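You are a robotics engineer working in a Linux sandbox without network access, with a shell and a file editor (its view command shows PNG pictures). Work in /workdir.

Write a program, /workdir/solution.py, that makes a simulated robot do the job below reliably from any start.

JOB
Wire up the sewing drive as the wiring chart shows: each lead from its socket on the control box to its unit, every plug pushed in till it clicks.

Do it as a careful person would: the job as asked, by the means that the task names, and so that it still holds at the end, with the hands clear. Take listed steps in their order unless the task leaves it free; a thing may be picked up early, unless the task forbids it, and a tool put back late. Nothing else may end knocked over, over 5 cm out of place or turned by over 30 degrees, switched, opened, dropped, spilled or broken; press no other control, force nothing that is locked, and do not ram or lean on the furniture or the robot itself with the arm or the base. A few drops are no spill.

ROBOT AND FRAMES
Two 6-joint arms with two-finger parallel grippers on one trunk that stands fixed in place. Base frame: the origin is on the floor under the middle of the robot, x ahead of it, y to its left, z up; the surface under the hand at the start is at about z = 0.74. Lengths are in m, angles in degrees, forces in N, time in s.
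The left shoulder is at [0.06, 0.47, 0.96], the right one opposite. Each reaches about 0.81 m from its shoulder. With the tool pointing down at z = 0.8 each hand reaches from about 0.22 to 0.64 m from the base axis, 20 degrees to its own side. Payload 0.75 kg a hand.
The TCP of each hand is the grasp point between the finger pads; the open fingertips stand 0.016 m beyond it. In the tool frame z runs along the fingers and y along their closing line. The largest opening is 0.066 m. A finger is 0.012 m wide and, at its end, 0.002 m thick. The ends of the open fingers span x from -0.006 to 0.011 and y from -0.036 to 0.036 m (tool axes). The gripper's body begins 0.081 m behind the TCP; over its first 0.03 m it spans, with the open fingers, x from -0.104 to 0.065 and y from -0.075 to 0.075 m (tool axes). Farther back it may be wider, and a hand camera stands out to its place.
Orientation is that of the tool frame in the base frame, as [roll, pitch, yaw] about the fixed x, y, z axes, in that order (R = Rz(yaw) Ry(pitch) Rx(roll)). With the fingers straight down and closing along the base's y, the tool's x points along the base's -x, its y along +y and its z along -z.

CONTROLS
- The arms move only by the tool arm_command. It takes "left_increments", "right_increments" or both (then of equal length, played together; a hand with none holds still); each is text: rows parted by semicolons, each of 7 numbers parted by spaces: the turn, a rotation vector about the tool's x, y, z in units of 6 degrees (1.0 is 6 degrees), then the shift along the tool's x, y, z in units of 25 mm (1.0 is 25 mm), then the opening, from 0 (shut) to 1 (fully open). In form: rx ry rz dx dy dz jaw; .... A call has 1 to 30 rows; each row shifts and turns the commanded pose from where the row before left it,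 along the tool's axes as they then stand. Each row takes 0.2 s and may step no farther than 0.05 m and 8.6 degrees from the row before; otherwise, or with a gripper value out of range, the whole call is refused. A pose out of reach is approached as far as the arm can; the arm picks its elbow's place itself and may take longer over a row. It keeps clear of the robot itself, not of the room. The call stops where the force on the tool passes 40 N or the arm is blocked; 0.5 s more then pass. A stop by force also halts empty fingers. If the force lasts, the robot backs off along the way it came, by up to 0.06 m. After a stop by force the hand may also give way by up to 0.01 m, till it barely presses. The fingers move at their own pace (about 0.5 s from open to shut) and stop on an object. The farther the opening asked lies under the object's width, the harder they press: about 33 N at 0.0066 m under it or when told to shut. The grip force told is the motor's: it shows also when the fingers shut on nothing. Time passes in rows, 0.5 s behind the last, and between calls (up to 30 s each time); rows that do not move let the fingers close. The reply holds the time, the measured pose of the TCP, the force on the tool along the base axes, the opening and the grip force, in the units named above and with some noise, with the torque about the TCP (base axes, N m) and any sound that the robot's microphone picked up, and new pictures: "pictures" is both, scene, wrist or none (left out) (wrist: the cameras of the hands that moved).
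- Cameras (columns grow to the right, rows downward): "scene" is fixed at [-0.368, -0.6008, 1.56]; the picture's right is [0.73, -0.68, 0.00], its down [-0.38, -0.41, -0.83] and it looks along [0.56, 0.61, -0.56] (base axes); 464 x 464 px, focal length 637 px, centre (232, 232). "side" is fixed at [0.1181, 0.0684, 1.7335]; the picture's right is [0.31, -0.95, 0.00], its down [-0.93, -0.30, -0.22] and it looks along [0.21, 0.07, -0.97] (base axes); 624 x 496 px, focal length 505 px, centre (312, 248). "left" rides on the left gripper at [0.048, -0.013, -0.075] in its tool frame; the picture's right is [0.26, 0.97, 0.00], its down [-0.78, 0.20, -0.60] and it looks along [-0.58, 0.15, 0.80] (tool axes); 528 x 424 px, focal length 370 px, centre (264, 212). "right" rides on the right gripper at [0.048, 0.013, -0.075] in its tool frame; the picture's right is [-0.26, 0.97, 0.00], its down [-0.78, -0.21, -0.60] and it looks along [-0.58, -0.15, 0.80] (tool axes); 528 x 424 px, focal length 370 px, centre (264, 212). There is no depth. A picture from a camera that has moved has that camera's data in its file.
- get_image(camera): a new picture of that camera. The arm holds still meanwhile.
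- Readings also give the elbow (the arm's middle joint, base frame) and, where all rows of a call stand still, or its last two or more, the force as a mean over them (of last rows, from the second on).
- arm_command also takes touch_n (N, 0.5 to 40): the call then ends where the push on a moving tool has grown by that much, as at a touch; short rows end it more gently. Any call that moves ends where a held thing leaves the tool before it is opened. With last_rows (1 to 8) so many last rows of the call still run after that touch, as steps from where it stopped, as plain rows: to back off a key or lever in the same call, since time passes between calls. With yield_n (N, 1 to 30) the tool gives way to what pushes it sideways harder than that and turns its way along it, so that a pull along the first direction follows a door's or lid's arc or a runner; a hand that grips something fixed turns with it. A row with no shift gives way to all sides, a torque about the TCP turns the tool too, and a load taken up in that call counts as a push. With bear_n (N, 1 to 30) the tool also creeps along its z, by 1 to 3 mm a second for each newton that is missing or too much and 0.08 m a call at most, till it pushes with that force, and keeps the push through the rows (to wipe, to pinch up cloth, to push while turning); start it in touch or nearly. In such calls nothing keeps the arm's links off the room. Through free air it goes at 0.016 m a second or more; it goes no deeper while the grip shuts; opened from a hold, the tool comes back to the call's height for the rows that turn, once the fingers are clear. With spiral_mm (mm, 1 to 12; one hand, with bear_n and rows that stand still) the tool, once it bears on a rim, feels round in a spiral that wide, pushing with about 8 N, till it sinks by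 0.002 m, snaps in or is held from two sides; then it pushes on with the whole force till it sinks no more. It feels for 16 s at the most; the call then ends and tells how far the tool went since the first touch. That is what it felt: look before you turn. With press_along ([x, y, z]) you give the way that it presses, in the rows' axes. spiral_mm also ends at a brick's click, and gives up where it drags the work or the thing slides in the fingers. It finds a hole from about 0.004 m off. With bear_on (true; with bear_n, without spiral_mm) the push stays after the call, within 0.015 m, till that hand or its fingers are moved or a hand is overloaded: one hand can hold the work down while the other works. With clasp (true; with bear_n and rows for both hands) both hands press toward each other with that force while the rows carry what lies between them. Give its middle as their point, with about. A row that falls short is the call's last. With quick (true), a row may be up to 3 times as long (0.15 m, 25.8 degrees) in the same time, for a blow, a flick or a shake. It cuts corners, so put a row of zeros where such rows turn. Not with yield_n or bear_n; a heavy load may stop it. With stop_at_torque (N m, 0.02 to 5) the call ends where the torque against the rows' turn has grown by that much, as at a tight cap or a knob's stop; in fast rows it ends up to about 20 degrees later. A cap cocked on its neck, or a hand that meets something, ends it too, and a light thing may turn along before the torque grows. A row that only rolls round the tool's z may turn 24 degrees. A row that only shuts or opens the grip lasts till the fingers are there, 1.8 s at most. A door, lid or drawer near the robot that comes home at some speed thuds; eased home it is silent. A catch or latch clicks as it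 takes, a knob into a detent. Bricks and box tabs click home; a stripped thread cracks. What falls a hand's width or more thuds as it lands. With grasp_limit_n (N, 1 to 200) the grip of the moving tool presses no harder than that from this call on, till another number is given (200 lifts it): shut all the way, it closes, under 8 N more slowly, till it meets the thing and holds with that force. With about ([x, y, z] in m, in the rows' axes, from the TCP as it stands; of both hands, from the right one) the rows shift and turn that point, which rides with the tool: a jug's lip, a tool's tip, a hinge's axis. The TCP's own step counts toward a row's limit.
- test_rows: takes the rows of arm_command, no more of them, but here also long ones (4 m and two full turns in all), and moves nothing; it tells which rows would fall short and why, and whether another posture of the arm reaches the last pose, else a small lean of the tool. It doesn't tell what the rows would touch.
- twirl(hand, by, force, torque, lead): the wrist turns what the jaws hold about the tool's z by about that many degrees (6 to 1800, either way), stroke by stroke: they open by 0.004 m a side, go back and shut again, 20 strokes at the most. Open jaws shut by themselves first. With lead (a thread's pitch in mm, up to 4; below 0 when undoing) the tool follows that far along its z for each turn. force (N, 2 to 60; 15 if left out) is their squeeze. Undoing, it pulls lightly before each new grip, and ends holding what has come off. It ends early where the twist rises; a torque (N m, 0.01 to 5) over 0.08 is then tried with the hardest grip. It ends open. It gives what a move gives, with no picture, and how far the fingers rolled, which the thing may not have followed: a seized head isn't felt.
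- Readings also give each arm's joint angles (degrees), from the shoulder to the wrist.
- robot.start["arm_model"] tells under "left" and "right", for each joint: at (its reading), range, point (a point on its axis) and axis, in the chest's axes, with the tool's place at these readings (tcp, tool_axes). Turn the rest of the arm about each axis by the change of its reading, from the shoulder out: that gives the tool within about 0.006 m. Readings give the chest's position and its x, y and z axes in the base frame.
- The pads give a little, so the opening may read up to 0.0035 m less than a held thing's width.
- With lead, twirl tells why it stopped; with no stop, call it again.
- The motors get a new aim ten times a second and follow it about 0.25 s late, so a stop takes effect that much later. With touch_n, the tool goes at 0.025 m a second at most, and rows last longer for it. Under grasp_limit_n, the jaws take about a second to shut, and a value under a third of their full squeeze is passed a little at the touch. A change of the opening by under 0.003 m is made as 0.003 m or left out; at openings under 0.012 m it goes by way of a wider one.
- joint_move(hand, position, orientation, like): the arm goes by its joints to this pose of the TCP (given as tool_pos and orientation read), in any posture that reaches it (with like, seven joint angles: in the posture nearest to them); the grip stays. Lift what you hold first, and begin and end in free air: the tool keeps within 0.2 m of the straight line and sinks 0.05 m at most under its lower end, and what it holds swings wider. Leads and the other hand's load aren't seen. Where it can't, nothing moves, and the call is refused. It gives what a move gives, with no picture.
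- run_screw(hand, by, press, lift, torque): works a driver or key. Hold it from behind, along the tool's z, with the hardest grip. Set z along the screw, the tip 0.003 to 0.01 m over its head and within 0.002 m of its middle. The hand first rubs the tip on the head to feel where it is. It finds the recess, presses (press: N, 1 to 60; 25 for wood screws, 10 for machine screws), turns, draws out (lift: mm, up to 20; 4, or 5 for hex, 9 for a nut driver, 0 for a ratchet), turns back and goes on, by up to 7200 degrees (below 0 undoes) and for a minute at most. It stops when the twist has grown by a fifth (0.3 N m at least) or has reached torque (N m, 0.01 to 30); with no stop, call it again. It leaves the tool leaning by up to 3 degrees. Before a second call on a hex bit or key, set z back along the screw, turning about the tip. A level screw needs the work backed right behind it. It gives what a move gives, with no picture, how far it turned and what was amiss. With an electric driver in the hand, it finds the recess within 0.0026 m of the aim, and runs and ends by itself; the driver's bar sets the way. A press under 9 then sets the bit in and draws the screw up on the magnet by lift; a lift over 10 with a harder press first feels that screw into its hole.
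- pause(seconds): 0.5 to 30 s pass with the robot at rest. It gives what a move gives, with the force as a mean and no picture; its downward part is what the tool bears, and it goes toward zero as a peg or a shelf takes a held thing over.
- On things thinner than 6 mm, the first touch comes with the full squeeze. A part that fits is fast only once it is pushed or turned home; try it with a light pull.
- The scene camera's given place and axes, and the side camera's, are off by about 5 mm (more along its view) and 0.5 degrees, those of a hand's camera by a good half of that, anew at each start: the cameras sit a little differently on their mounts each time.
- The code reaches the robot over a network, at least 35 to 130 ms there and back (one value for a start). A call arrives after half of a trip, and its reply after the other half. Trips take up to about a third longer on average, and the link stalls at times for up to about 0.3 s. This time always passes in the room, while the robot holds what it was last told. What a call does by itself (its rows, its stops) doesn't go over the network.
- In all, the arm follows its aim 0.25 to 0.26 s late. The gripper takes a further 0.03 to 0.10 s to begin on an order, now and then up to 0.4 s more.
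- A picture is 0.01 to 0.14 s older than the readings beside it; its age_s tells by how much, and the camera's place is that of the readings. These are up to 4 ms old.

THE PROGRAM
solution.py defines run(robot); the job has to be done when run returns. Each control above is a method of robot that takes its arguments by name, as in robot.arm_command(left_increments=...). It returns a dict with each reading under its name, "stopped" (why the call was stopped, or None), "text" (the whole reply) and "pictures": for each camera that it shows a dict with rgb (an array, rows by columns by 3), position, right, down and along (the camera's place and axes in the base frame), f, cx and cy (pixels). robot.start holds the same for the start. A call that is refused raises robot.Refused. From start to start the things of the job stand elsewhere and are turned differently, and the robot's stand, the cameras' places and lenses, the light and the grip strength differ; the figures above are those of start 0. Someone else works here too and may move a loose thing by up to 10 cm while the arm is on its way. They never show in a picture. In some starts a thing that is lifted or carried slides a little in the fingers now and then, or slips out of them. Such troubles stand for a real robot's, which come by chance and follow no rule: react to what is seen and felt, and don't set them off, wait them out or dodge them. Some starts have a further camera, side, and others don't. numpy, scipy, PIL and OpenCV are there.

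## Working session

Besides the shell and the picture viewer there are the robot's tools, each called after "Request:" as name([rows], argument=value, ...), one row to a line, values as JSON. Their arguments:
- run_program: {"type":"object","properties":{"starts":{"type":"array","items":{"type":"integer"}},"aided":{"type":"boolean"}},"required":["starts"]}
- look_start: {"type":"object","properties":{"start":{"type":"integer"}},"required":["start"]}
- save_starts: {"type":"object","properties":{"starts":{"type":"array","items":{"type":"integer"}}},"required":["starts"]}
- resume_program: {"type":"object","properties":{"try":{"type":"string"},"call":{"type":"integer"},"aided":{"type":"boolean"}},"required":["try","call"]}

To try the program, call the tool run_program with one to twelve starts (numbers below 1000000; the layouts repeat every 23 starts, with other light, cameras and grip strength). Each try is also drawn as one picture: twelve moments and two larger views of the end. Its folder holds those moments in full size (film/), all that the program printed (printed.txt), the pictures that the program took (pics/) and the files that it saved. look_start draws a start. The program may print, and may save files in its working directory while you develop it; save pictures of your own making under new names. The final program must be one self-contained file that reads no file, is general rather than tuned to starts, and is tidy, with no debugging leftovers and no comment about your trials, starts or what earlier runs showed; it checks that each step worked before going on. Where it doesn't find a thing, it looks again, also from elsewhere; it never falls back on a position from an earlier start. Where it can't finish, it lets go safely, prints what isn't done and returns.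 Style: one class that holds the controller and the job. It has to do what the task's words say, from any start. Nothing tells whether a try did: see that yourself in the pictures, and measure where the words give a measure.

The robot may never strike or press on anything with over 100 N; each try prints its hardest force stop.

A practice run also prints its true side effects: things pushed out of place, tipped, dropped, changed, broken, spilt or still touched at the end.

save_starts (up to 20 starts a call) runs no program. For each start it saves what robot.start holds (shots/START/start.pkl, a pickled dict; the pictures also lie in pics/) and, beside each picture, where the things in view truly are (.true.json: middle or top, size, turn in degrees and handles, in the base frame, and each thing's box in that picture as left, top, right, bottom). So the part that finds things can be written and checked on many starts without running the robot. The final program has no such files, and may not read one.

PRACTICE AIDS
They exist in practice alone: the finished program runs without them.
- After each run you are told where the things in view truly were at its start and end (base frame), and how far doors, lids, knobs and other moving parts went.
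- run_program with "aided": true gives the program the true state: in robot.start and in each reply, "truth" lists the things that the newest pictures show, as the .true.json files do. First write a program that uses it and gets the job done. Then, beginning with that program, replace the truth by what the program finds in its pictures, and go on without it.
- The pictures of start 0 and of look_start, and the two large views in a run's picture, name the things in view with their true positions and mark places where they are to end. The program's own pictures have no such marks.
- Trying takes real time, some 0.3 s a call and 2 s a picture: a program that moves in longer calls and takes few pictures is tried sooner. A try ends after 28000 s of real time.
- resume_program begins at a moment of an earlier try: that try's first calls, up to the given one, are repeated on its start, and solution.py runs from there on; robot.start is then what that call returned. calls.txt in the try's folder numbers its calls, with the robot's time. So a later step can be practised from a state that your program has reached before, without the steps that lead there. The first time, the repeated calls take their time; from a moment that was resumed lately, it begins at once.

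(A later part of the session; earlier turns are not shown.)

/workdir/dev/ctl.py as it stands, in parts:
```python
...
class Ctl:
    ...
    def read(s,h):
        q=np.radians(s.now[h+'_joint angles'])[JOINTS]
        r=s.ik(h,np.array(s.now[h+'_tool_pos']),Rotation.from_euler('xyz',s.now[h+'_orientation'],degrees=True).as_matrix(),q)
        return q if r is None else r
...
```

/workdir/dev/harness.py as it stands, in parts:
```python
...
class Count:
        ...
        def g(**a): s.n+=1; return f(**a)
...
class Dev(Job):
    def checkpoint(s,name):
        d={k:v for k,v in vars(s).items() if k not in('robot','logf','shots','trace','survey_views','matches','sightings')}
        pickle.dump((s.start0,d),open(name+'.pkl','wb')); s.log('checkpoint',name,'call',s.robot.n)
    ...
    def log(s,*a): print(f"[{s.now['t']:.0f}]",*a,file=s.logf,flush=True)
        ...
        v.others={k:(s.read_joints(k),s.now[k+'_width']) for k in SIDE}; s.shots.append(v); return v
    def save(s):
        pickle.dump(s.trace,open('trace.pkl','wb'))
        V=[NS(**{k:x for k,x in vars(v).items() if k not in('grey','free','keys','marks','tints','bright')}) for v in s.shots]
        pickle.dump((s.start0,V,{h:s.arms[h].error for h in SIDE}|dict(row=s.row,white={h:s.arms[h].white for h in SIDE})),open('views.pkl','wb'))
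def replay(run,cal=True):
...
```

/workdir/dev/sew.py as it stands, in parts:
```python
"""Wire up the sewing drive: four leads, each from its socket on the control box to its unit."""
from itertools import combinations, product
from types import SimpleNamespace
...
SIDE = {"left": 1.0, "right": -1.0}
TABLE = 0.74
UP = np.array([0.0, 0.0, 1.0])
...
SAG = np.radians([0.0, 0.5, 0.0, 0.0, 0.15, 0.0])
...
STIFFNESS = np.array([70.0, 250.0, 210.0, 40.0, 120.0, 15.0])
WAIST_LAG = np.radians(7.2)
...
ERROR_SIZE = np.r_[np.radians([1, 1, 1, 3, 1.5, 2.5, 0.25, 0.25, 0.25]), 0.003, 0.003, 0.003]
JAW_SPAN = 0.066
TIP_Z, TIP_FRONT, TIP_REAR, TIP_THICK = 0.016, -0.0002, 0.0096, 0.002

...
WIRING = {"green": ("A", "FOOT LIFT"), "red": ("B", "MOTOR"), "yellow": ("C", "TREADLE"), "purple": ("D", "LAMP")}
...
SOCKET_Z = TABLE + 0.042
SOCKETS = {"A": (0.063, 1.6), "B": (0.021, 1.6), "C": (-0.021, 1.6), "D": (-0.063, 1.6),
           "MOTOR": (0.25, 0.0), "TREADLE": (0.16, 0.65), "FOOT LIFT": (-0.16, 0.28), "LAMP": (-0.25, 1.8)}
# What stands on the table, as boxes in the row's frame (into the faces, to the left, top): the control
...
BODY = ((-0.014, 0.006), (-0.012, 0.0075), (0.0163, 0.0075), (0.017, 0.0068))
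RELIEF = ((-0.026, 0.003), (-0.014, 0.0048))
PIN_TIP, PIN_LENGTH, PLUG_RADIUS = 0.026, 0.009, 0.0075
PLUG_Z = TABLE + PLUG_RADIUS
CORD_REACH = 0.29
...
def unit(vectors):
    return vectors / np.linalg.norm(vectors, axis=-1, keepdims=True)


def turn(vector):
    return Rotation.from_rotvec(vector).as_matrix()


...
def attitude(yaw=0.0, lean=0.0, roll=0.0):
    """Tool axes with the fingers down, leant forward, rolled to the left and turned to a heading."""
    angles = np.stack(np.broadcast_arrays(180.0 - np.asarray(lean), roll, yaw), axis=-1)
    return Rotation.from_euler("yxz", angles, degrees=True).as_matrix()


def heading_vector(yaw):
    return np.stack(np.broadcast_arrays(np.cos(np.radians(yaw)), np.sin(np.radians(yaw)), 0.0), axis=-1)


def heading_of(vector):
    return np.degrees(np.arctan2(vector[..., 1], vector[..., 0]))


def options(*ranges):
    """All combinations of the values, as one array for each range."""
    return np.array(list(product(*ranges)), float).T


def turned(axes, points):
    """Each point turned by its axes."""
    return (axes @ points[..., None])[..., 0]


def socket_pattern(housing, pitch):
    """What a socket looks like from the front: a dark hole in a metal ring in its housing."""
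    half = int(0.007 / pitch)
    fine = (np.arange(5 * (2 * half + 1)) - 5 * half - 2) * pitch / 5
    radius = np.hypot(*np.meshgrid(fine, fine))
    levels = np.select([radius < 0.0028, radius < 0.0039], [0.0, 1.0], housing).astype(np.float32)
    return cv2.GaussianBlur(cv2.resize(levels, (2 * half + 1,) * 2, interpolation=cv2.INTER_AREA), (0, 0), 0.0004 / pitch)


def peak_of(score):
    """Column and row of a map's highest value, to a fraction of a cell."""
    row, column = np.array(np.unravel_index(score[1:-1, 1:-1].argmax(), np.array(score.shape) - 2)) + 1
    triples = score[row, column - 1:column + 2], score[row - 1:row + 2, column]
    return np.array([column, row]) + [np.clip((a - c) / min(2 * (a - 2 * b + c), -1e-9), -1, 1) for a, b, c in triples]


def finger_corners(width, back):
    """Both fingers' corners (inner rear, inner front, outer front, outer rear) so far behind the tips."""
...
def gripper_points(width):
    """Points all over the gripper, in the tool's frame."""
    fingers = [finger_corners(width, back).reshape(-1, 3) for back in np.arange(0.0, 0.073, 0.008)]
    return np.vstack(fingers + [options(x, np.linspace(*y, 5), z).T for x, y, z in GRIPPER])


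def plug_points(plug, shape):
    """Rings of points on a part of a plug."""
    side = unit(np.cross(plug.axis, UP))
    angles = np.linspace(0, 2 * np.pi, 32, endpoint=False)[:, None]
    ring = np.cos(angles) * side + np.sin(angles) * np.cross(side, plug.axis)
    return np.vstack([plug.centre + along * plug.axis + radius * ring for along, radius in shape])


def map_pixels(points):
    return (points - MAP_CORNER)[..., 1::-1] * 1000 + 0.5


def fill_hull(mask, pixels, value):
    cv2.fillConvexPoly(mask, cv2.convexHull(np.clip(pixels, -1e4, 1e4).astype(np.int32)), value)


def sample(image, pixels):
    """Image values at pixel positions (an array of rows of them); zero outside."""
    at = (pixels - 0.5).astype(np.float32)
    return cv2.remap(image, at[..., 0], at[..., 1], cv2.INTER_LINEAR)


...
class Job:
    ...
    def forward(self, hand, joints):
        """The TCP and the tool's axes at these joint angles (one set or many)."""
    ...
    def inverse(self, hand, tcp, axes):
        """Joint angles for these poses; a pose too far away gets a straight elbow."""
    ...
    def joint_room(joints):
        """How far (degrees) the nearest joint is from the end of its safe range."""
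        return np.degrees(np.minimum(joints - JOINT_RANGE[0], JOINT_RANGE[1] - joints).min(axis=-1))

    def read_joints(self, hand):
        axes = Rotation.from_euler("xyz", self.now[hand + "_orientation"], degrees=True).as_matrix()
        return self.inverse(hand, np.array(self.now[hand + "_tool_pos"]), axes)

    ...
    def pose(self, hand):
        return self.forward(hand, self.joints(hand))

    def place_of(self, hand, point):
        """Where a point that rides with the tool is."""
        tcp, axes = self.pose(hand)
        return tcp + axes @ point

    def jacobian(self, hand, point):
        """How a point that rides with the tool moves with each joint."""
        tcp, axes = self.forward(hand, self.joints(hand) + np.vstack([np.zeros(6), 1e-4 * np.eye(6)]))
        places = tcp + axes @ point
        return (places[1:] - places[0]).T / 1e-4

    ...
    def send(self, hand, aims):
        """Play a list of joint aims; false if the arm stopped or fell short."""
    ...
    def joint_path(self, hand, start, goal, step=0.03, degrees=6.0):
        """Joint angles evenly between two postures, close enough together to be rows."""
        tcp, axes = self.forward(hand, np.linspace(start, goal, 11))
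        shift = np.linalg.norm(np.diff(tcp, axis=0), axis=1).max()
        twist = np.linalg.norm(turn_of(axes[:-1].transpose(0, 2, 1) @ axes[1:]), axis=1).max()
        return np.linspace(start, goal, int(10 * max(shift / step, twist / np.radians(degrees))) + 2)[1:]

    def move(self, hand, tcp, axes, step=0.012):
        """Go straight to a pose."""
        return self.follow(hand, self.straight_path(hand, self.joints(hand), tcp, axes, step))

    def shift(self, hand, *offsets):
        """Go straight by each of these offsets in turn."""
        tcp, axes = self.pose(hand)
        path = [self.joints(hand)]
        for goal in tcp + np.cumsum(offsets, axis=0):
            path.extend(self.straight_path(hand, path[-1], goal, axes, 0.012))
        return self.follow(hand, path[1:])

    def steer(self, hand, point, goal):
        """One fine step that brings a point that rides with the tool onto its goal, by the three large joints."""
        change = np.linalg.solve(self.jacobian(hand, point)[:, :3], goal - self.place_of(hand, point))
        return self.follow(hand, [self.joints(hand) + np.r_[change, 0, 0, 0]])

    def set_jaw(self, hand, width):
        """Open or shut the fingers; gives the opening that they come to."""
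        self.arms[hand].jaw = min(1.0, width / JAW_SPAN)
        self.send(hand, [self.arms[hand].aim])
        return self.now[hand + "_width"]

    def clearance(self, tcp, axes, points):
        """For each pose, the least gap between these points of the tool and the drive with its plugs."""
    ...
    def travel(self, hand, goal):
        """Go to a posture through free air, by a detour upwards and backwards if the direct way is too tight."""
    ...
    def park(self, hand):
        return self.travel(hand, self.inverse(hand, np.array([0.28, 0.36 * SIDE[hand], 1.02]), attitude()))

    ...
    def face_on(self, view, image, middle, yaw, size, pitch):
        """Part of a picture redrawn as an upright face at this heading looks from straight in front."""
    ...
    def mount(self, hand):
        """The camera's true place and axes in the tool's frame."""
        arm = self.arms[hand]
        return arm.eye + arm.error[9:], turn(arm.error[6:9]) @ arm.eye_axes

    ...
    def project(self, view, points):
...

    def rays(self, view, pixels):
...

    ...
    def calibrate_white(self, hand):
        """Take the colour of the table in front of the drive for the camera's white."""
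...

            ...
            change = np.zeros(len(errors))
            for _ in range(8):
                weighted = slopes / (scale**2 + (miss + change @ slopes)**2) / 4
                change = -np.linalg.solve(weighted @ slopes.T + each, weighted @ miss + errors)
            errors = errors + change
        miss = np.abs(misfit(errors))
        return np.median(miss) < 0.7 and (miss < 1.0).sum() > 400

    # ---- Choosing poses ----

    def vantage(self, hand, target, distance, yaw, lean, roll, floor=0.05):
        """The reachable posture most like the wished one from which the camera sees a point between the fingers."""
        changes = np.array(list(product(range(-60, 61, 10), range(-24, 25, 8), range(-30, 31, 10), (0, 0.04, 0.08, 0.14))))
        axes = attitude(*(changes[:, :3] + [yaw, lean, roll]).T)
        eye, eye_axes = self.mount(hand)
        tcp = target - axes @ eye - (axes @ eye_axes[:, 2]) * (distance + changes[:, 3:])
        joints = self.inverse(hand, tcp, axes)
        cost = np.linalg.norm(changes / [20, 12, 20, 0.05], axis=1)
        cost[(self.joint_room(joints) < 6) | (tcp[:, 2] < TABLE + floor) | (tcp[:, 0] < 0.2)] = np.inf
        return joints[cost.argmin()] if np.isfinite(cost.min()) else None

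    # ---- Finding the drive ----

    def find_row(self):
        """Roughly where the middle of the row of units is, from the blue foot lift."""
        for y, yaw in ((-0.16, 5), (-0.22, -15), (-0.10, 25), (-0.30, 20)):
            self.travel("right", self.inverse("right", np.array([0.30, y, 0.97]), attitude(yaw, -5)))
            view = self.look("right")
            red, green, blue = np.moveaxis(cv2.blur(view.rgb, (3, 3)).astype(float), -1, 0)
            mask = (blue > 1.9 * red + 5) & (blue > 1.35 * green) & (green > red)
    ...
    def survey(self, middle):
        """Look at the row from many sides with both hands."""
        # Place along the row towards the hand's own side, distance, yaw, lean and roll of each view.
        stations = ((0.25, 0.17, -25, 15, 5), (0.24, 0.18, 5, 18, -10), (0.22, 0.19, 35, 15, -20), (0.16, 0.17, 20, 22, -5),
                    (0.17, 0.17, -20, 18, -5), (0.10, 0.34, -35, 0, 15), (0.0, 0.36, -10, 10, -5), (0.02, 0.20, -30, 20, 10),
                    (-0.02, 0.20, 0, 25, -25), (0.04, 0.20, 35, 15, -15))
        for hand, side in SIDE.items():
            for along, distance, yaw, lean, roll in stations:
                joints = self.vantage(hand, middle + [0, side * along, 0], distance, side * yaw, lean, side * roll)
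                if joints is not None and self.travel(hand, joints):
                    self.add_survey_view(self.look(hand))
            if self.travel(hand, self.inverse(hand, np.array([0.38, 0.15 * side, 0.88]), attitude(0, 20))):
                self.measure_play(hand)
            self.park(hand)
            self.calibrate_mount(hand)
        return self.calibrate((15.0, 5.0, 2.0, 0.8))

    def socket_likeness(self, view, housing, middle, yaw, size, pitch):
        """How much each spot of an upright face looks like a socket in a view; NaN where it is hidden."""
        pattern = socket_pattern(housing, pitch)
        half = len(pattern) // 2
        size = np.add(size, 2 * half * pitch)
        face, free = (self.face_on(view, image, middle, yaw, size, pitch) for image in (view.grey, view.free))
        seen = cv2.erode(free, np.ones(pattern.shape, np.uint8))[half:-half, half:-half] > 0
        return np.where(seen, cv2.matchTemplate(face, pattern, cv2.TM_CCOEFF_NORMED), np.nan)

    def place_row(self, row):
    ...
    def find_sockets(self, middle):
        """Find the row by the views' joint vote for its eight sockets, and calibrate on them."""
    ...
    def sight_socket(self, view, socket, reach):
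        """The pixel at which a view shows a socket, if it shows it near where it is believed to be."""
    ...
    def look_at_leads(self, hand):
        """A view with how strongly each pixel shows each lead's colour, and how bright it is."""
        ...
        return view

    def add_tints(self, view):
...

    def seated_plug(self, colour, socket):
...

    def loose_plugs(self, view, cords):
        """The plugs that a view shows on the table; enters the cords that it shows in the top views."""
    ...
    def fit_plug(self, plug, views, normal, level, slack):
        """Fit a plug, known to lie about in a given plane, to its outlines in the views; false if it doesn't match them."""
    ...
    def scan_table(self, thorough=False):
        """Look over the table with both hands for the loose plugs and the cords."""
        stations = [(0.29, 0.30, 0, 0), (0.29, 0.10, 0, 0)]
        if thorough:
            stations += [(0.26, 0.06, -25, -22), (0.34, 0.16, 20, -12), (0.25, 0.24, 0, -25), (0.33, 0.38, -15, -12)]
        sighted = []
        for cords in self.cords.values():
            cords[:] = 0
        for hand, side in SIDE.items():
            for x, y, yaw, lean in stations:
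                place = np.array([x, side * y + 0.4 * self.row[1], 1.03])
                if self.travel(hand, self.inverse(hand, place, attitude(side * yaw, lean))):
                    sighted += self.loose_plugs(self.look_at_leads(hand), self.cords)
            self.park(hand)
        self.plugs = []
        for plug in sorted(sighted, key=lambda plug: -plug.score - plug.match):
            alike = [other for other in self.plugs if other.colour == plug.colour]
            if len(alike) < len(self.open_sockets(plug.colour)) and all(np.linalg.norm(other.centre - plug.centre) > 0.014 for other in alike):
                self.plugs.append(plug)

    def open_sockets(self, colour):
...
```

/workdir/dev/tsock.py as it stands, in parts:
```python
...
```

```bash
cd /workdir/dev && python3 - <<'E'
s=open('sew.py').read()
a=s.index('    def vantage('); b=s.index('    # ---- Finding the drive')
s=s[:a]+'''    def vantage(self, hand, target, distance, yaw, lean, roll):
        """The reachable posture most like the wished one from which the camera sees a point between the fingers."""
        changes = options(range(-60, 61, 10), range(-24, 25, 8), range(-30, 31, 10), (0, 0.04, 0.08, 0.14)).T
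        axes = attitude(*(changes[:, :3] + [yaw, lean, roll]).T)
        eye, eye_axes = self.mount(hand)
        tcp = target - axes @ eye - (axes @ eye_axes[:, 2]) * (distance + changes[:, 3:])
        joints = self.inverse(hand, tcp, axes)
        cost = np.linalg.norm(changes / [20, 12, 20, 0.05], axis=1)
        cost[(self.joint_room(joints) < 6) | (tcp[:, 2] < TABLE + 0.05) | (tcp[:, 0] < 0.2)] = np.inf
        best = np.argsort(cost)[:200]
        if self.sightings:
            cost[best] += np.where(self.clearance(tcp[best], axes[best], gripper_points(JAW_SPAN)) < 0.015, np.inf, 0)
        best = best[cost[best].argmin()]
        return joints[best] if np.isfinite(cost[best]) else None

    def reach_cost(self, hand, tcp, axes):
        """Nothing for poses well inside an arm's range, more near its end and infinite beyond."""
        room = self.joint_room(self.inverse(hand, tcp, axes))
        return np.where(room > 1, np.maximum(1 - room / 14, 0)**2, np.inf)

'''+s[b:]
s=s.replace("    # ---- Choosing poses ----\n\n","    # ---- Choosing poses ----\n\n")
a=s.index('        stations = [(0.29, 0.30'); b=s.index('            self.park(hand)\n        self.plugs = []')
s=s[:a]+'''        # Where each view is aimed (x, and y towards the hand's own side), and its yaw and lean.
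        stations = [(0.46, 0.27, 0, -8), (0.46, 0.07, 0, -8)]
        if thorough:
            stations += [(0.30, 0.02, -25, -25), (0.44, 0.16, 25, -20), (0.32, 0.22, 0, -25), (0.42, 0.36, -15, -20)]
        sighted = []
        for cords in self.cords.values():
            cords[:] = 0
        for hand, side in SIDE.items():
            for x, y, yaw, lean in stations:
                target = np.array([x + self.row[0] - 0.5, side * y + 0.6 * self.row[1], TABLE])
                joints = self.vantage(hand, target, 0.40, side * yaw, lean, 0)
                if joints is not None and self.travel(hand, joints):
                    sighted += self.loose_plugs(self.look_at_leads(hand), self.cords)
'''+s[b:]
s=s.replace('''        pattern = socket_pattern(housing, pitch)
        half = len(pattern) // 2
        size = np.add(size, 2 * half * pitch)
        face, free = (self.face_on(view, image, middle, yaw, size, pitch) for image in (view.grey, view.free))
        seen = cv2.erode(free, np.ones(pattern.shape, np.uint8))[half:-half, half:-half] > 0
        return np.where(seen, cv2.matchTemplate(face, pattern, cv2.TM_CCOEFF_NORMED), np.nan)
''','''        pattern = socket_pattern(housing, pitch, np.linalg.norm(middle - view.eye) / self.arms[view.hand].f)
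        half = len(pattern) // 2
        size = np.add(size, 2 * half * pitch)
        face, free = (self.face_on(view, image, middle, yaw, size, pitch) for image in (view.grey, view.free))
        if free.any():
            face[free == 0] = np.median(face[free > 0])
        seen = cv2.blur(free.astype(np.float32), pattern.shape)[half:-half, half:-half] > 0.8
        return np.where(seen, cv2.matchTemplate(face, pattern, cv2.TM_CCOEFF_NORMED), np.nan)
''')
a=s.index('def socket_pattern('); b=s.index('def peak_of(')
s=s[:a]+'''def socket_pattern(housing, pitch, blur):
    """What a socket looks like from the front: a dark hole in a metal ring in its housing."""
    half = int(0.0061 / pitch)
    fine = (np.arange(5 * (2 * half + 1)) - 5 * half - 2) * pitch / 5
    radius = np.hypot(*np.meshgrid(fine, fine))
    levels = np.select([radius < 0.0031, radius < 0.0039], [0.0, 1.0], housing).astype(np.float32)
    levels = cv2.GaussianBlur(levels, (0, 0), min(blur, 0.0005) * 5 / pitch)
    return cv2.resize(levels, (2 * half + 1,) * 2, interpolation=cv2.INTER_AREA)


'''+s[b:]
s=s.replace('''SOCKETS = {"A": (0.063, 1.6), "B": (0.021, 1.6), "C": (-0.021, 1.6), "D": (-0.063, 1.6),
           "MOTOR": (0.25, 0.0), "TREADLE": (0.16, 0.65), "FOOT LIFT": (-0.16, 0.28), "LAMP": (-0.25, 1.8)}''','''SOCKETS = {"A": (0.063, 1.3), "B": (0.021, 1.3), "C": (-0.021, 1.3), "D": (-0.063, 1.3),
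           "MOTOR": (0.25, 0.0), "TREADLE": (0.16, 0.5), "FOOT LIFT": (-0.16, 0.2), "LAMP": (-0.25, 1.3)}''')
s=s.replace('''def map_pixels(''','''def holding(held, yaw, roll):
    """Tool axes that give a held plug this heading, level, with the hand rolled about it."""
    up = unit(held.axis[2] * held.axis - UP)
    angles = np.stack(np.broadcast_arrays(roll, yaw), axis=-1)
    return Rotation.from_euler("xz", angles, degrees=True).as_matrix() @ np.array([held.axis, np.cross(up, held.axis), up])


def map_pixels(''')
s+='''
    # ---- Planning ----

    @staticmethod
    def hand_for(socket):
        """The nearer hand, which can push harder."""
        return "left" if socket.place[1] > 0 else "right"

    def insertion_pose(self, hand, held, socket):
        """The best tool axes for pushing a held plug into a socket, and their cost."""
        roll = np.arange(-36.0, 37.0, 3.0)
        axes = holding(held, self.row[2], roll)
        tcp = self.seated_plug(None, socket).centre - axes @ held.centre
        gap = self.clearance(tcp, axes, gripper_points(RELEASE_WIDTH))
        cost = sum(self.reach_cost(hand, tcp - back * heading_vector(self.row[2]), axes) for back in (0.0, 0.04))
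        cost += 0.5 * (roll / 30)**2 + (np.maximum(0.004 - gap, 0) / 0.002)**2
        return axes[cost.argmin()], cost.min()

    def cords_under(self, cords, middle, yaw, ahead, aside):
        """The area (cm^2) of cord within so far ahead of, behind and beside each of these points."""
        along, across = options(np.linspace(-1, 1, 11), np.linspace(-1, 1, 17))[..., None]
        points = (middle[:, None] + along * ahead * heading_vector(yaw)[:, None]
                  + across * np.reshape(aside, (-1, 1, 1)) * heading_vector(yaw + 90)[:, None])
        return sample(cords, map_pixels(points)).mean(axis=1) * 4e4 * ahead * aside

    def best_grasp(self, hand, plug, socket=None):
        """The best way to pick a plug up, to push it into a socket or else just to move it; None if there is none."""
        if socket:
            leans = (18, 21, 24, 27, 30)
            flip, lean, roll, along, width = options([0], leans, range(-16, 17, 4), np.arange(-6, 6, 2) / 1000, (0.021, 0.028))
            later = [self.insertion_pose(hand, SimpleNamespace(centre=np.array([0.004, 0, 0.011]), axis=attitude(0, angle)[0]), socket)[1]
                     for angle in leans]
            cost = np.interp(lean, leans, np.minimum(later, 99)) + 0.2 * ((lean - 22) / 8)**2 + 0.3 * (along / 0.006)**2
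            lean = lean + np.degrees(np.arcsin(plug.axis[2]))
        else:
            flip, lean, roll, along, width = options((0, 180), range(-20, 31, 10), range(-24, 25, 8),
                                                     (-0.019, -0.009, -0.004, 0.001, 0.006, 0.011), (0.021, 0.028))
            cost = flip / 200 + 0.2 * ((lean - 10) / 20)**2 + 0.3 * (along / 0.014)**2 + 0.4 * (along < -0.014)
        yaw = np.full(len(cost), heading_of(plug.axis))
        axes, goal = attitude(yaw + flip, lean, roll), plug.centre + along[:, None] * plug.axis
        # The plug goes as deep between the fingertips as the table lets it.
        pad = np.array([(TIP_FRONT + TIP_REAR) / 2, 0.0, TIP_Z])
        drop = -(axes[:, 2] * [TIP_REAR - pad[0], 0, 0]).sum(axis=1)
        drop = np.abs(drop) + np.abs(axes[:, 2, 1]) * (width / 2 + TIP_THICK)
        depth = np.minimum((goal[:, 2] - TABLE - 0.0007 - drop) / -axes[:, 2, 2], 0.007)
        point = pad - depth[:, None] * UP
        tcp = goal - turned(axes, point)
        hover = 0.045 * UP - 0.02 * heading_vector(yaw + flip)
        cost += self.reach_cost(hand, tcp, axes) + self.reach_cost(hand, tcp + hover, axes) + 0.15 * (width < 0.025)
        cost += (np.maximum(0.005 - depth, 0) / (0.002 if socket else 0.004))**2 + 0.2 * (roll / 16)**2
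        cost[depth < 0.0015] = np.inf
        own = self.cords[plug.colour].copy()
        fill_hull(own, map_pixels(plug_points(plug, ((-0.036, 0.006), (-0.016, 0.01), (0.021, 0.01)))), 0)
        cords = own + sum(cords for colour, cords in self.cords.items() if colour != plug.colour)
        crossing = self.cords_under(cords, goal, yaw, 0.009, width / 2 + 0.004)
        cost += 4 * crossing
        for opening in np.unique(width):
            these = np.flatnonzero((width == opening) & (cost < 20))
            if len(these):
                gap = np.minimum(*(self.clearance(tcp[these] + offset, axes[these], gripper_points(opening)) for offset in (0, hover[these])))
                cost[these] += (np.maximum(0.007 - gap, 0) / 0.002)**2
        best = cost.argmin()
        if cost[best] > (3.0 if socket else 10.0):
            return None
        return SimpleNamespace(hand=hand, cost=cost[best], axes=axes[best], point=point[best], along=along[best], width=width[best],
                               hover=hover[best], yaw=yaw[best] + flip[best], crossing=crossing[best], lean=lean[best], roll=roll[best])

    def other_end(self, plug):
        """Where the cord leaves the lead's other plug, if that is known."""
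        ends = [self.seated_plug(plug.colour, self.sockets[name]) for name in WIRING[plug.colour] if self.sockets[name].wired]
        ends += [other for other in self.plugs if other.colour == plug.colour and other is not plug]
        return ends[0].centre + RELIEF[0][0] * ends[0].axis if ends else None

    def best_spot(self, hand, plug, socket):
        """Where to lay the held plug, clear of the cords, so that the socket's hand can take it well."""
        held = self.arms[hand].held
        x, y, yaw, roll = options(np.arange(0.27, self.row[0] - 0.08, 0.015), self.row[1] + np.arange(-0.25, 0.26, 0.015),
                                  range(-40, 41, 20), (-16, 0, 16))
        spots, axes = np.c_[x, y, np.full(len(x), PLUG_Z)], holding(held, yaw, roll)
        tcp = spots - axes @ held.centre
        lowest = (tcp[:, None] + finger_corners(RELEASE_WIDTH, 0.0).reshape(-1, 3) @ axes.transpose(0, 2, 1))[..., 2].min(axis=1)
        tcp[:, 2] += np.maximum(TABLE + 0.001 - lowest, 0.0005)
        cost = self.reach_cost(hand, tcp, axes) + self.reach_cost(hand, tcp + 0.05 * UP, axes) + 0.3 * (roll / 16)**2
        cost += 2 * np.minimum(self.reach_cost(self.hand_for(socket), spots + 0.012 * UP, attitude(yaw, 22)), 3)
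        cords = sum(cords * (0.4 if colour == plug.colour else 1.0) for colour, cords in self.cords.items())
        cost += 2 * self.cords_under(cords, spots, yaw, 0.016, 0.02) + 0.4 * self.cords_under(cords, spots, yaw, 0.032, 0.032)
        cost += 0.2 * (yaw / 40)**2 + np.linalg.norm(spots - plug.centre, axis=1) + np.linalg.norm(spots - socket.place, axis=1)
        anchor = self.other_end(plug)
        if anchor is not None:
            span = np.linalg.norm(spots + RELIEF[0][0] * heading_vector(yaw) - anchor, axis=1)
            fixed = len(self.open_sockets(plug.colour)) == 1
            cost += (np.maximum(span - CORD_REACH + 0.05, 0) / (0.025 if fixed else 0.06))**2
        best = cost.argmin()
        return tcp[best], axes[best]

    def next_step(self):
        """The loose plug to take next and its socket: a begun lead first, else the one that is easiest to wire."""
        steps = []
        for colour in WIRING:
            plugs, sockets = [plug for plug in self.plugs if plug.colour == colour], self.open_sockets(colour)
            pairings = []
            for order in permutations(sockets, len(plugs)):
                pairs = []
                for plug, socket in zip(plugs, order):
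                    grasp = self.best_grasp(self.hand_for(socket), plug, socket)
                    way = np.linalg.norm(plug.centre - socket.place)
                    pairs.append(((grasp.cost if grasp else 4.0) + 10 * way**2, plug, socket))
                pairings.append(pairs)
            pairs = min(pairings, key=lambda pairs: sum(cost for cost, *_ in pairs))
            steps += [(cost - 5 * (len(sockets) == 1) + 2 * self.setbacks.count(colour), plug, socket) for cost, plug, socket in pairs]
        return min(steps, key=lambda step: step[0])[1:] if steps else None

    # ---- Handling a plug ----

    def inspect(self, hand, plug, yaw):
        """Look at a plug from close above and renew its place and the cords round it; gives the view, or None if it is gone."""
        joints = self.vantage(hand, plug.centre, 0.21, yaw, -18, 0)
        if joints is None or not self.travel(hand, joints):
            return None
        view = self.look_at_leads(hand)
        for seen in self.loose_plugs(view, self.cords):
            if seen.colour == plug.colour and np.linalg.norm(seen.centre - plug.centre) < 0.025:
                plug.centre, plug.axis = seen.centre, seen.axis
                return view
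        return None

    def pick(self, plug, grasp, overview):
        """Take a plug from the table, lift it and see how it lies in the fingers."""
        hand, arm = grasp.hand, self.arms[grasp.hand]
        tcp = plug.centre + grasp.along * plug.axis - grasp.axes @ grasp.point
        self.set_jaw(hand, grasp.width + 0.008)
        if not self.travel(hand, self.inverse(hand, tcp + grasp.hover, grasp.axes)):
            return False
        if not self.fit_plug(plug, [overview, self.look_at_leads(hand)], UP, PLUG_Z, 0.002):
            return False
        goal = plug.centre + grasp.along * plug.axis
        axes = turn(UP * np.radians((heading_of(plug.axis) - grasp.yaw + 90) % 180 - 90)) @ grasp.axes
        arm.jaw = grasp.width / JAW_SPAN
        if not (self.move(hand, goal + 0.026 * UP - axes @ grasp.point, axes)
                and all(self.steer(hand, grasp.point, goal + height * UP) for height in (0.018, 0.012, 0.005, 0.0))):
            return False
        tcp, axes = self.pose(hand)
        width = self.set_jaw(hand, 0.0)
        if not (0.0115 < width < 0.016 or grasp.along < BODY[0][0] and 0.004 < width < 0.011):
            return False
        arm.held = SimpleNamespace(colour=plug.colour, centre=(plug.centre - tcp) @ axes, axis=plug.axis @ axes)
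        return self.shift(hand, 0.014 * UP - 0.4 * np.array([*grasp.hover[:2], 0]) * -1, 0.05 * UP) and self.see_held(hand) is not None

    def see_held(self, hand):
        """Measure how the held plug lies in the fingers; gives the view, or None if it isn't there."""
        held = self.arms[hand].held
        view = self.look_at_leads(hand)
        for slid in (0.0, -0.006, 0.006):
            plug = SimpleNamespace(colour=held.colour, centre=view.tcp + view.tool @ (held.centre * [1, 0, 1] + slid * held.axis),
                                   axis=view.tool @ held.axis)
            if self.fit_plug(plug, [view], view.tool[:, 1], view.tcp @ view.tool[:, 1], 0.0005):
                held.centre, held.axis, held.match = (plug.centre - view.tcp) @ view.tool, plug.axis @ view.tool, plug.match
                fill_hull(view.free, self.project(view, plug_points(plug, ((-0.026, 0.008), (0.018, 0.008)))), 0)
                return view
        return None

    def let_go(self, hand):
        """Open the fingers a little, draw them off upwards and open them fully."""
        self.arms[hand].held = None
        self.set_jaw(hand, RELEASE_WIDTH)
        fingers = self.pose(hand)[1][:, 2]
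        self.shift(hand, -0.025 * fingers, 0.03 * UP - 0.01 * fingers - [0.02, 0, 0])
        self.set_jaw(hand, JAW_SPAN)

    def lay_down(self, hand, plug, socket):
        tcp, axes = self.best_spot(hand, plug, socket)
        if self.travel(hand, self.inverse(hand, tcp + 0.05 * UP, axes)) and self.move(hand, tcp + 0.012 * UP, axes):
            for height in (0.005, 0.0):
                self.steer(hand, np.zeros(3), tcp + height * UP)
        self.let_go(hand)

    def line_up(self, hand, socket):
        """Bring the held plug square in front of a socket; gives the hole's place as this hand sees it from there."""
        held, inward = self.arms[hand].held, heading_vector(self.row[2])
        for _ in range(3):
            axes, cost = self.insertion_pose(hand, held, socket)
            front = socket.place - 0.026 * inward - axes @ (held.centre + PIN_TIP * held.axis)
            if cost > 8 or not (self.travel(hand, self.inverse(hand, front - 0.018 * inward + 0.022 * UP, axes))
                                and self.move(hand, front - 0.012 * inward, axes) and self.move(hand, front, axes, 0.006)):
                return None
            view = self.see_held(hand)
            if view is None:
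                return None
            if view.tool @ held.axis @ inward > np.cos(np.radians(2.5)):
                break
        pixel = self.sight_socket(view, socket, 0.003)
        if pixel is None:
            return socket.place
        ray = self.rays(view, pixel)
        return view.eye + ray * ((socket.place - view.eye) @ inward) / (ray @ inward)

    def push_home(self, hand, hole):
        """Lead the pin into the hole and push straight, harder and harder, till it clicks."""
        arm, inward = self.arms[hand], heading_vector(self.row[2])
        tip = arm.held.centre + PIN_TIP * arm.held.axis
        for depth in (-0.019, -0.013, -0.008, -0.004, -0.001, 0.0015, 0.0035, 0.0055):
            if not self.steer(hand, tip, hole + depth * inward):
                return False
            if depth > -0.002 and depth - (self.place_of(hand, tip) - hole) @ inward > 0.0012:
                break
        axes = self.pose(hand)[1]
        # A push that leans a little away from the shoulder spares the soft waist joint.
        outward = unit((hole - arm.shoulder) * [1, 1, 0])
        push = 2.0 * unit(inward + 0.25 * outward)
        clicked = False
        for _ in range(20):
            if "snap" in self.now["text"] or "click" in self.now["text"]:
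                clicked = True
                break
            miss = self.place_of(hand, tip) - hole
            aside = miss - (miss @ inward) * inward
            if np.linalg.norm(aside) > 0.005 or np.linalg.norm(self.now[hand + "_contact_force"]) > 36:
                break
            on_line = self.inverse(hand, hole + miss - aside - axes @ tip, axes)
            aim = arm.aim + on_line - self.joints(hand) + push @ self.jacobian(hand, tip) / STIFFNESS
            waist = self.read_joints(hand)[0]
            aim[0] = np.clip(aim[0], waist - WAIST_LAG, waist + WAIST_LAG)
            self.send(hand, [aim])
        arm.sag = SAG.copy()
        self.send(hand, self.joint_path(hand, arm.aim, self.read_joints(hand) - arm.sag, 0.015))
        return clicked

    def insert(self, hand, socket):
        for _ in range(3):
            hole = self.line_up(hand, socket)
            if hole is None:
                return False
            if self.push_home(hand, hole):
                socket.wired = True
                return True
            self.shift(hand, -0.035 * heading_vector(self.row[2]))
            if self.see_held(hand) is None:
                return False
        return False

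    def work_on(self, plug, socket):
        """Push a plug into its socket, or else move it to where that can be done; false on a setback."""
        hand = self.hand_for(socket)
        grasp = self.best_grasp(hand, plug, socket)
        if not grasp:
            grasps = [grasp for mover in SIDE if (grasp := self.best_grasp(mover, plug))]
            if not grasps:
                return False
            grasp = min(grasps, key=lambda grasp: grasp.cost)
        mover = grasp.hand
        overview = self.inspect(mover, plug, grasp.yaw)
        direct = overview and mover == hand and self.best_grasp(hand, plug, socket)
        grasp = direct or overview and self.best_grasp(mover, plug)
        done = False
        if grasp:
            picked = self.pick(plug, grasp, overview)
            done = picked and (not direct or self.insert(hand, socket))
            if self.arms[mover].held and not socket.wired and self.now[mover + "_width"] > 0.003:
                self.lay_down(mover, plug, socket)
            else:
                self.let_go(mover)
        self.park(mover)
        return done

    def wire_up(self):
        thorough = False
        for _ in range(36):
            if all(socket.wired for socket in self.sockets.values()):
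                return
            self.scan_table(thorough)
            step = self.next_step()
            thorough = not step
            if step and not self.work_on(*step):
                self.setbacks.append(step[0].colour)
'''
s=s.replace("from itertools import combinations, product","from itertools import permutations, product")
s=s.replace("JAW_SPAN = 0.066\n","JAW_SPAN, RELEASE_WIDTH = 0.066, 0.024\n")
s=s.replace("0.014 * UP - 0.4 * np.array([*grasp.hover[:2], 0]) * -1","0.014 * UP - 0.012 * plug.axis")
open('sew.py','w').write(s)
h=open('harness.py').read()
h=h.replace("    def save(s):","""    def truth(s,col,near):
        T=[t for t in s.now.get('truth') or [] if t['name']==col+' plug']
        T=sorted(T,key=lambda t:np.linalg.norm(t['centre']-near))[:1]
        return [(t['centre'],t['yaw']+90,t['tilt']) for t in T]
    def scan_table(s,th=False):
        s.k=getattr(s,'k',0)+1; s.checkpoint(f's{s.k}')
        super().scan_table(th); s.log('scan',th,'pic',len(s.shots),[(p.colour[0],*(p.centre[:2]*1e3).astype(int).tolist(),int(heading_of(p.axis))) for p in s.plugs])
    def work_on(s,p,k):
        s.log('WORK',p.colour,p.centre.round(3),'->',k.name,k.place.round(3)); r=super().work_on(p,k); s.log('RESULT',r,'wired' if k.wired else 'moved' if r else 'SETBACK'); return r
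    def inspect(s,h,p,y):
        r=super().inspect(h,p,y)
        if r is None: s.log(' inspect FAILED pic',len(s.shots)-1)
        return r
    def pick(s,p,g,o):
        s.log(' grasp',g.hand,'cost %.2f lean %.0f roll %.0f along %.0f w %.0f depth %.1f cross %.2f'%(g.cost,g.lean,g.roll,g.along*1e3,g.width*1e3,(TIP_Z-g.point[2])*1e3,g.crossing),'pic',len(s.shots))
        s.cur=g; r=super().pick(p,g,o); s.log(' pick',r,'w',s.now[g.hand+'_width'],'fit',p.centre.round(4),'tilt %.1f match %.2f'%(np.degrees(p.axis[2]),p.match)); return r
    def see_held(s,h):
        v=super().see_held(h); H=s.arms[h].held
        if v is None: s.log(' held LOST pic',len(s.shots)-1,s.now[h+'_width'])
        else:
            a=v.tool@H.axis; c=v.tcp+v.tool@H.centre
            s.log(' held',(H.centre*1e3).round(1),'lean %.1f yaw %.1f m %.2f'%(np.degrees(np.arcsin(H.axis[2])),np.degrees(H.axis[1]),H.match),'world',c.round(4),'%.1f %.1f'%(heading_of(a),90+np.degrees(a[2])),s.truth(H.colour,c),'pic',v.n)
        return v
    def line_up(s,h,k):
        r=super().line_up(h,k); s.log(' hole',None if r is None else 'UNSEEN' if r is k.place else ((r-k.place)*1e3).round(1),'roll %.0f'%np.degrees(np.arcsin(s.pose(h)[1][2,1]))); return r
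    def push_home(s,h,hole):
        n=len(s.trace); r=super().push_home(h,hole); H=s.arms[h].held; tip=H.centre+PIN_TIP*H.axis; R=turn(UP*np.radians(s.row[2])); o=[]
        for t in s.trace[n+2:]:
            p,a=s.forward(h,t.q+s.arms[h].error[:6]); o.append('%.1f,%.1f,%.1f'%tuple((p+a@tip-hole)@R*1e3))
        t=s.trace[-2]; s.log(' push',r,'F',t.F,'waist %.1f'%np.degrees(t.aim-t.q)[0],s.truth(H.colour,hole),'|',' '.join(o)); return r
    def lay_down(s,h,p,k):
        super().lay_down(h,p,k); s.log(' laid near',s.pose(h)[0].round(3))
    def save(s):""")
open('harness.py','w').write(h)
E
cat > ../solution.py <<'E'
import sys,os
sys.path.insert(0,'/workdir/dev')
from harness import *
def run(robot):
    j=Dev(robot)
    try:
        for h in SIDE: j.park(h)
        m=j.find_row(); j.park('right')
        j.log(j.survey(m),j.find_sockets(m),j.row,len(j.sightings))
        for h in SIDE: j.calibrate_white(h); a=j.arms[h]; j.log(h,np.degrees(a.error[:9]).round(2),a.error[9:]*1e3,np.degrees(a.play).round(2))
        j.wire_up()
    finally: j.save()
E
cat > t.py <<'E'
from harness import *
j,V=replay('019_start0'); t=time.time()
for v in V[21:25]+V[27:29]:
    j.add_tints(v); j.plugs+=[p for p in j.loose_plugs(v,j.cords) if all(np.linalg.norm(p.centre-o.centre)>.014 for o in j.plugs)]
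print(len(j.plugs),time.time()-t); t=time.time()
p,s=j.next_step(); print(p.colour,s.name,time.time()-t)
for p in j.plugs:
    print(p.colour,p.centre,[(s.name,(g:=j.best_grasp(j.hand_for(s),p,s)) and (round(g.cost,2),g.lean.round(),g.roll,g.along,g.width)) for s in j.open_sockets(p.colour)],[(g:=j.best_grasp(h,p)) and round(g.cost,2) for h in SIDE])
p=j.plugs[-1]; j.arms['right'].held=NS(centre=np.array([0.004,0,0.011]),axis=attitude(0,10)[0]); t=time.time(); print(j.best_spot('right',p,j.sockets['A']),time.time()-t)
E
python3 t.py;python3 tsock.py 008_start3 008_start8 | grep -v "   left\|   right"
```

```text
9 1.3622691631317139
008_start3 (np.True_, True) 13.6 [0.4435 0.0041 0.6254] rough [-0.0006 -0.025 ]
   A n10 e0.88 | B n11 e0.81 | C n10 e0.85 | D n11 e0.94 | MO n4 e1.23 | TR n6 e0.98 | FO n5 e1.44 | LA n3 e1.75
008_start8 (np.True_, True) 14.0 [ 0.5004  0.0922 -0.7047] rough [-0.001  -0.0196]
   A n8 e0.60 | B n12 e0.56 | C n10 e0.58 | D n12 e0.70 | MO n4 e1.27 | TR n6 e0.61 | FO n8 e0.88 | LA n4 e1.06Traceback (most recent call last):
  File "/workdir/dev/t.py", line 6, in <module>
    p,s=j.next_step(); print(p.colour,s.name,time.time()-t)
        ~~~~~~~~~~~^^
  File "/workdir/dev/sew.py", line 876, in next_step
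    pairs = min(pairings, key=lambda pairs: sum(cost for cost, *_ in pairs))
ValueError: min() iterable argument is empty
```

```bash
cd /workdir; cat solution.py; wc -l dev/*.py; ls runs | tail; ls
```

```text
import sys,os
sys.path.insert(0,'/workdir/dev')
from harness import *
def run(robot):
    j=Dev(robot)
    try:
        for h in SIDE: j.park(h)
        m=j.find_row(); j.park('right')
        j.log(j.survey(m),j.find_sockets(m),j.row,len(j.sightings))
        for h in SIDE: j.calibrate_white(h); a=j.arms[h]; j.log(h,np.degrees(a.error[:9]).round(2),a.error[9:]*1e3,np.degrees(a.play).round(2))
        j.wire_up()
    finally: j.save()
    63 dev/base.py
     7 dev/crop.py
   106 dev/ctl.py
    38 dev/ex.py
    52 dev/fing.py
    55 dev/fitm.py
    77 dev/harness.py
    10 dev/mont.py
    16 dev/plot.py
    35 dev/rect.py
  1041 dev/sew.py
   491 dev/sew_v1.py
    82 dev/sfm.py
     7 dev/show.py
    13 dev/stiff.py
     9 dev/t.py
    14 dev/tsock.py
  2116 total
011_start0
012_start0
013_start0
014_start0
015_start0
016_start0
017_start0
018_start0
019_start0
019_start1
dev
pics
runs
shots
solution.py
start0
v
```

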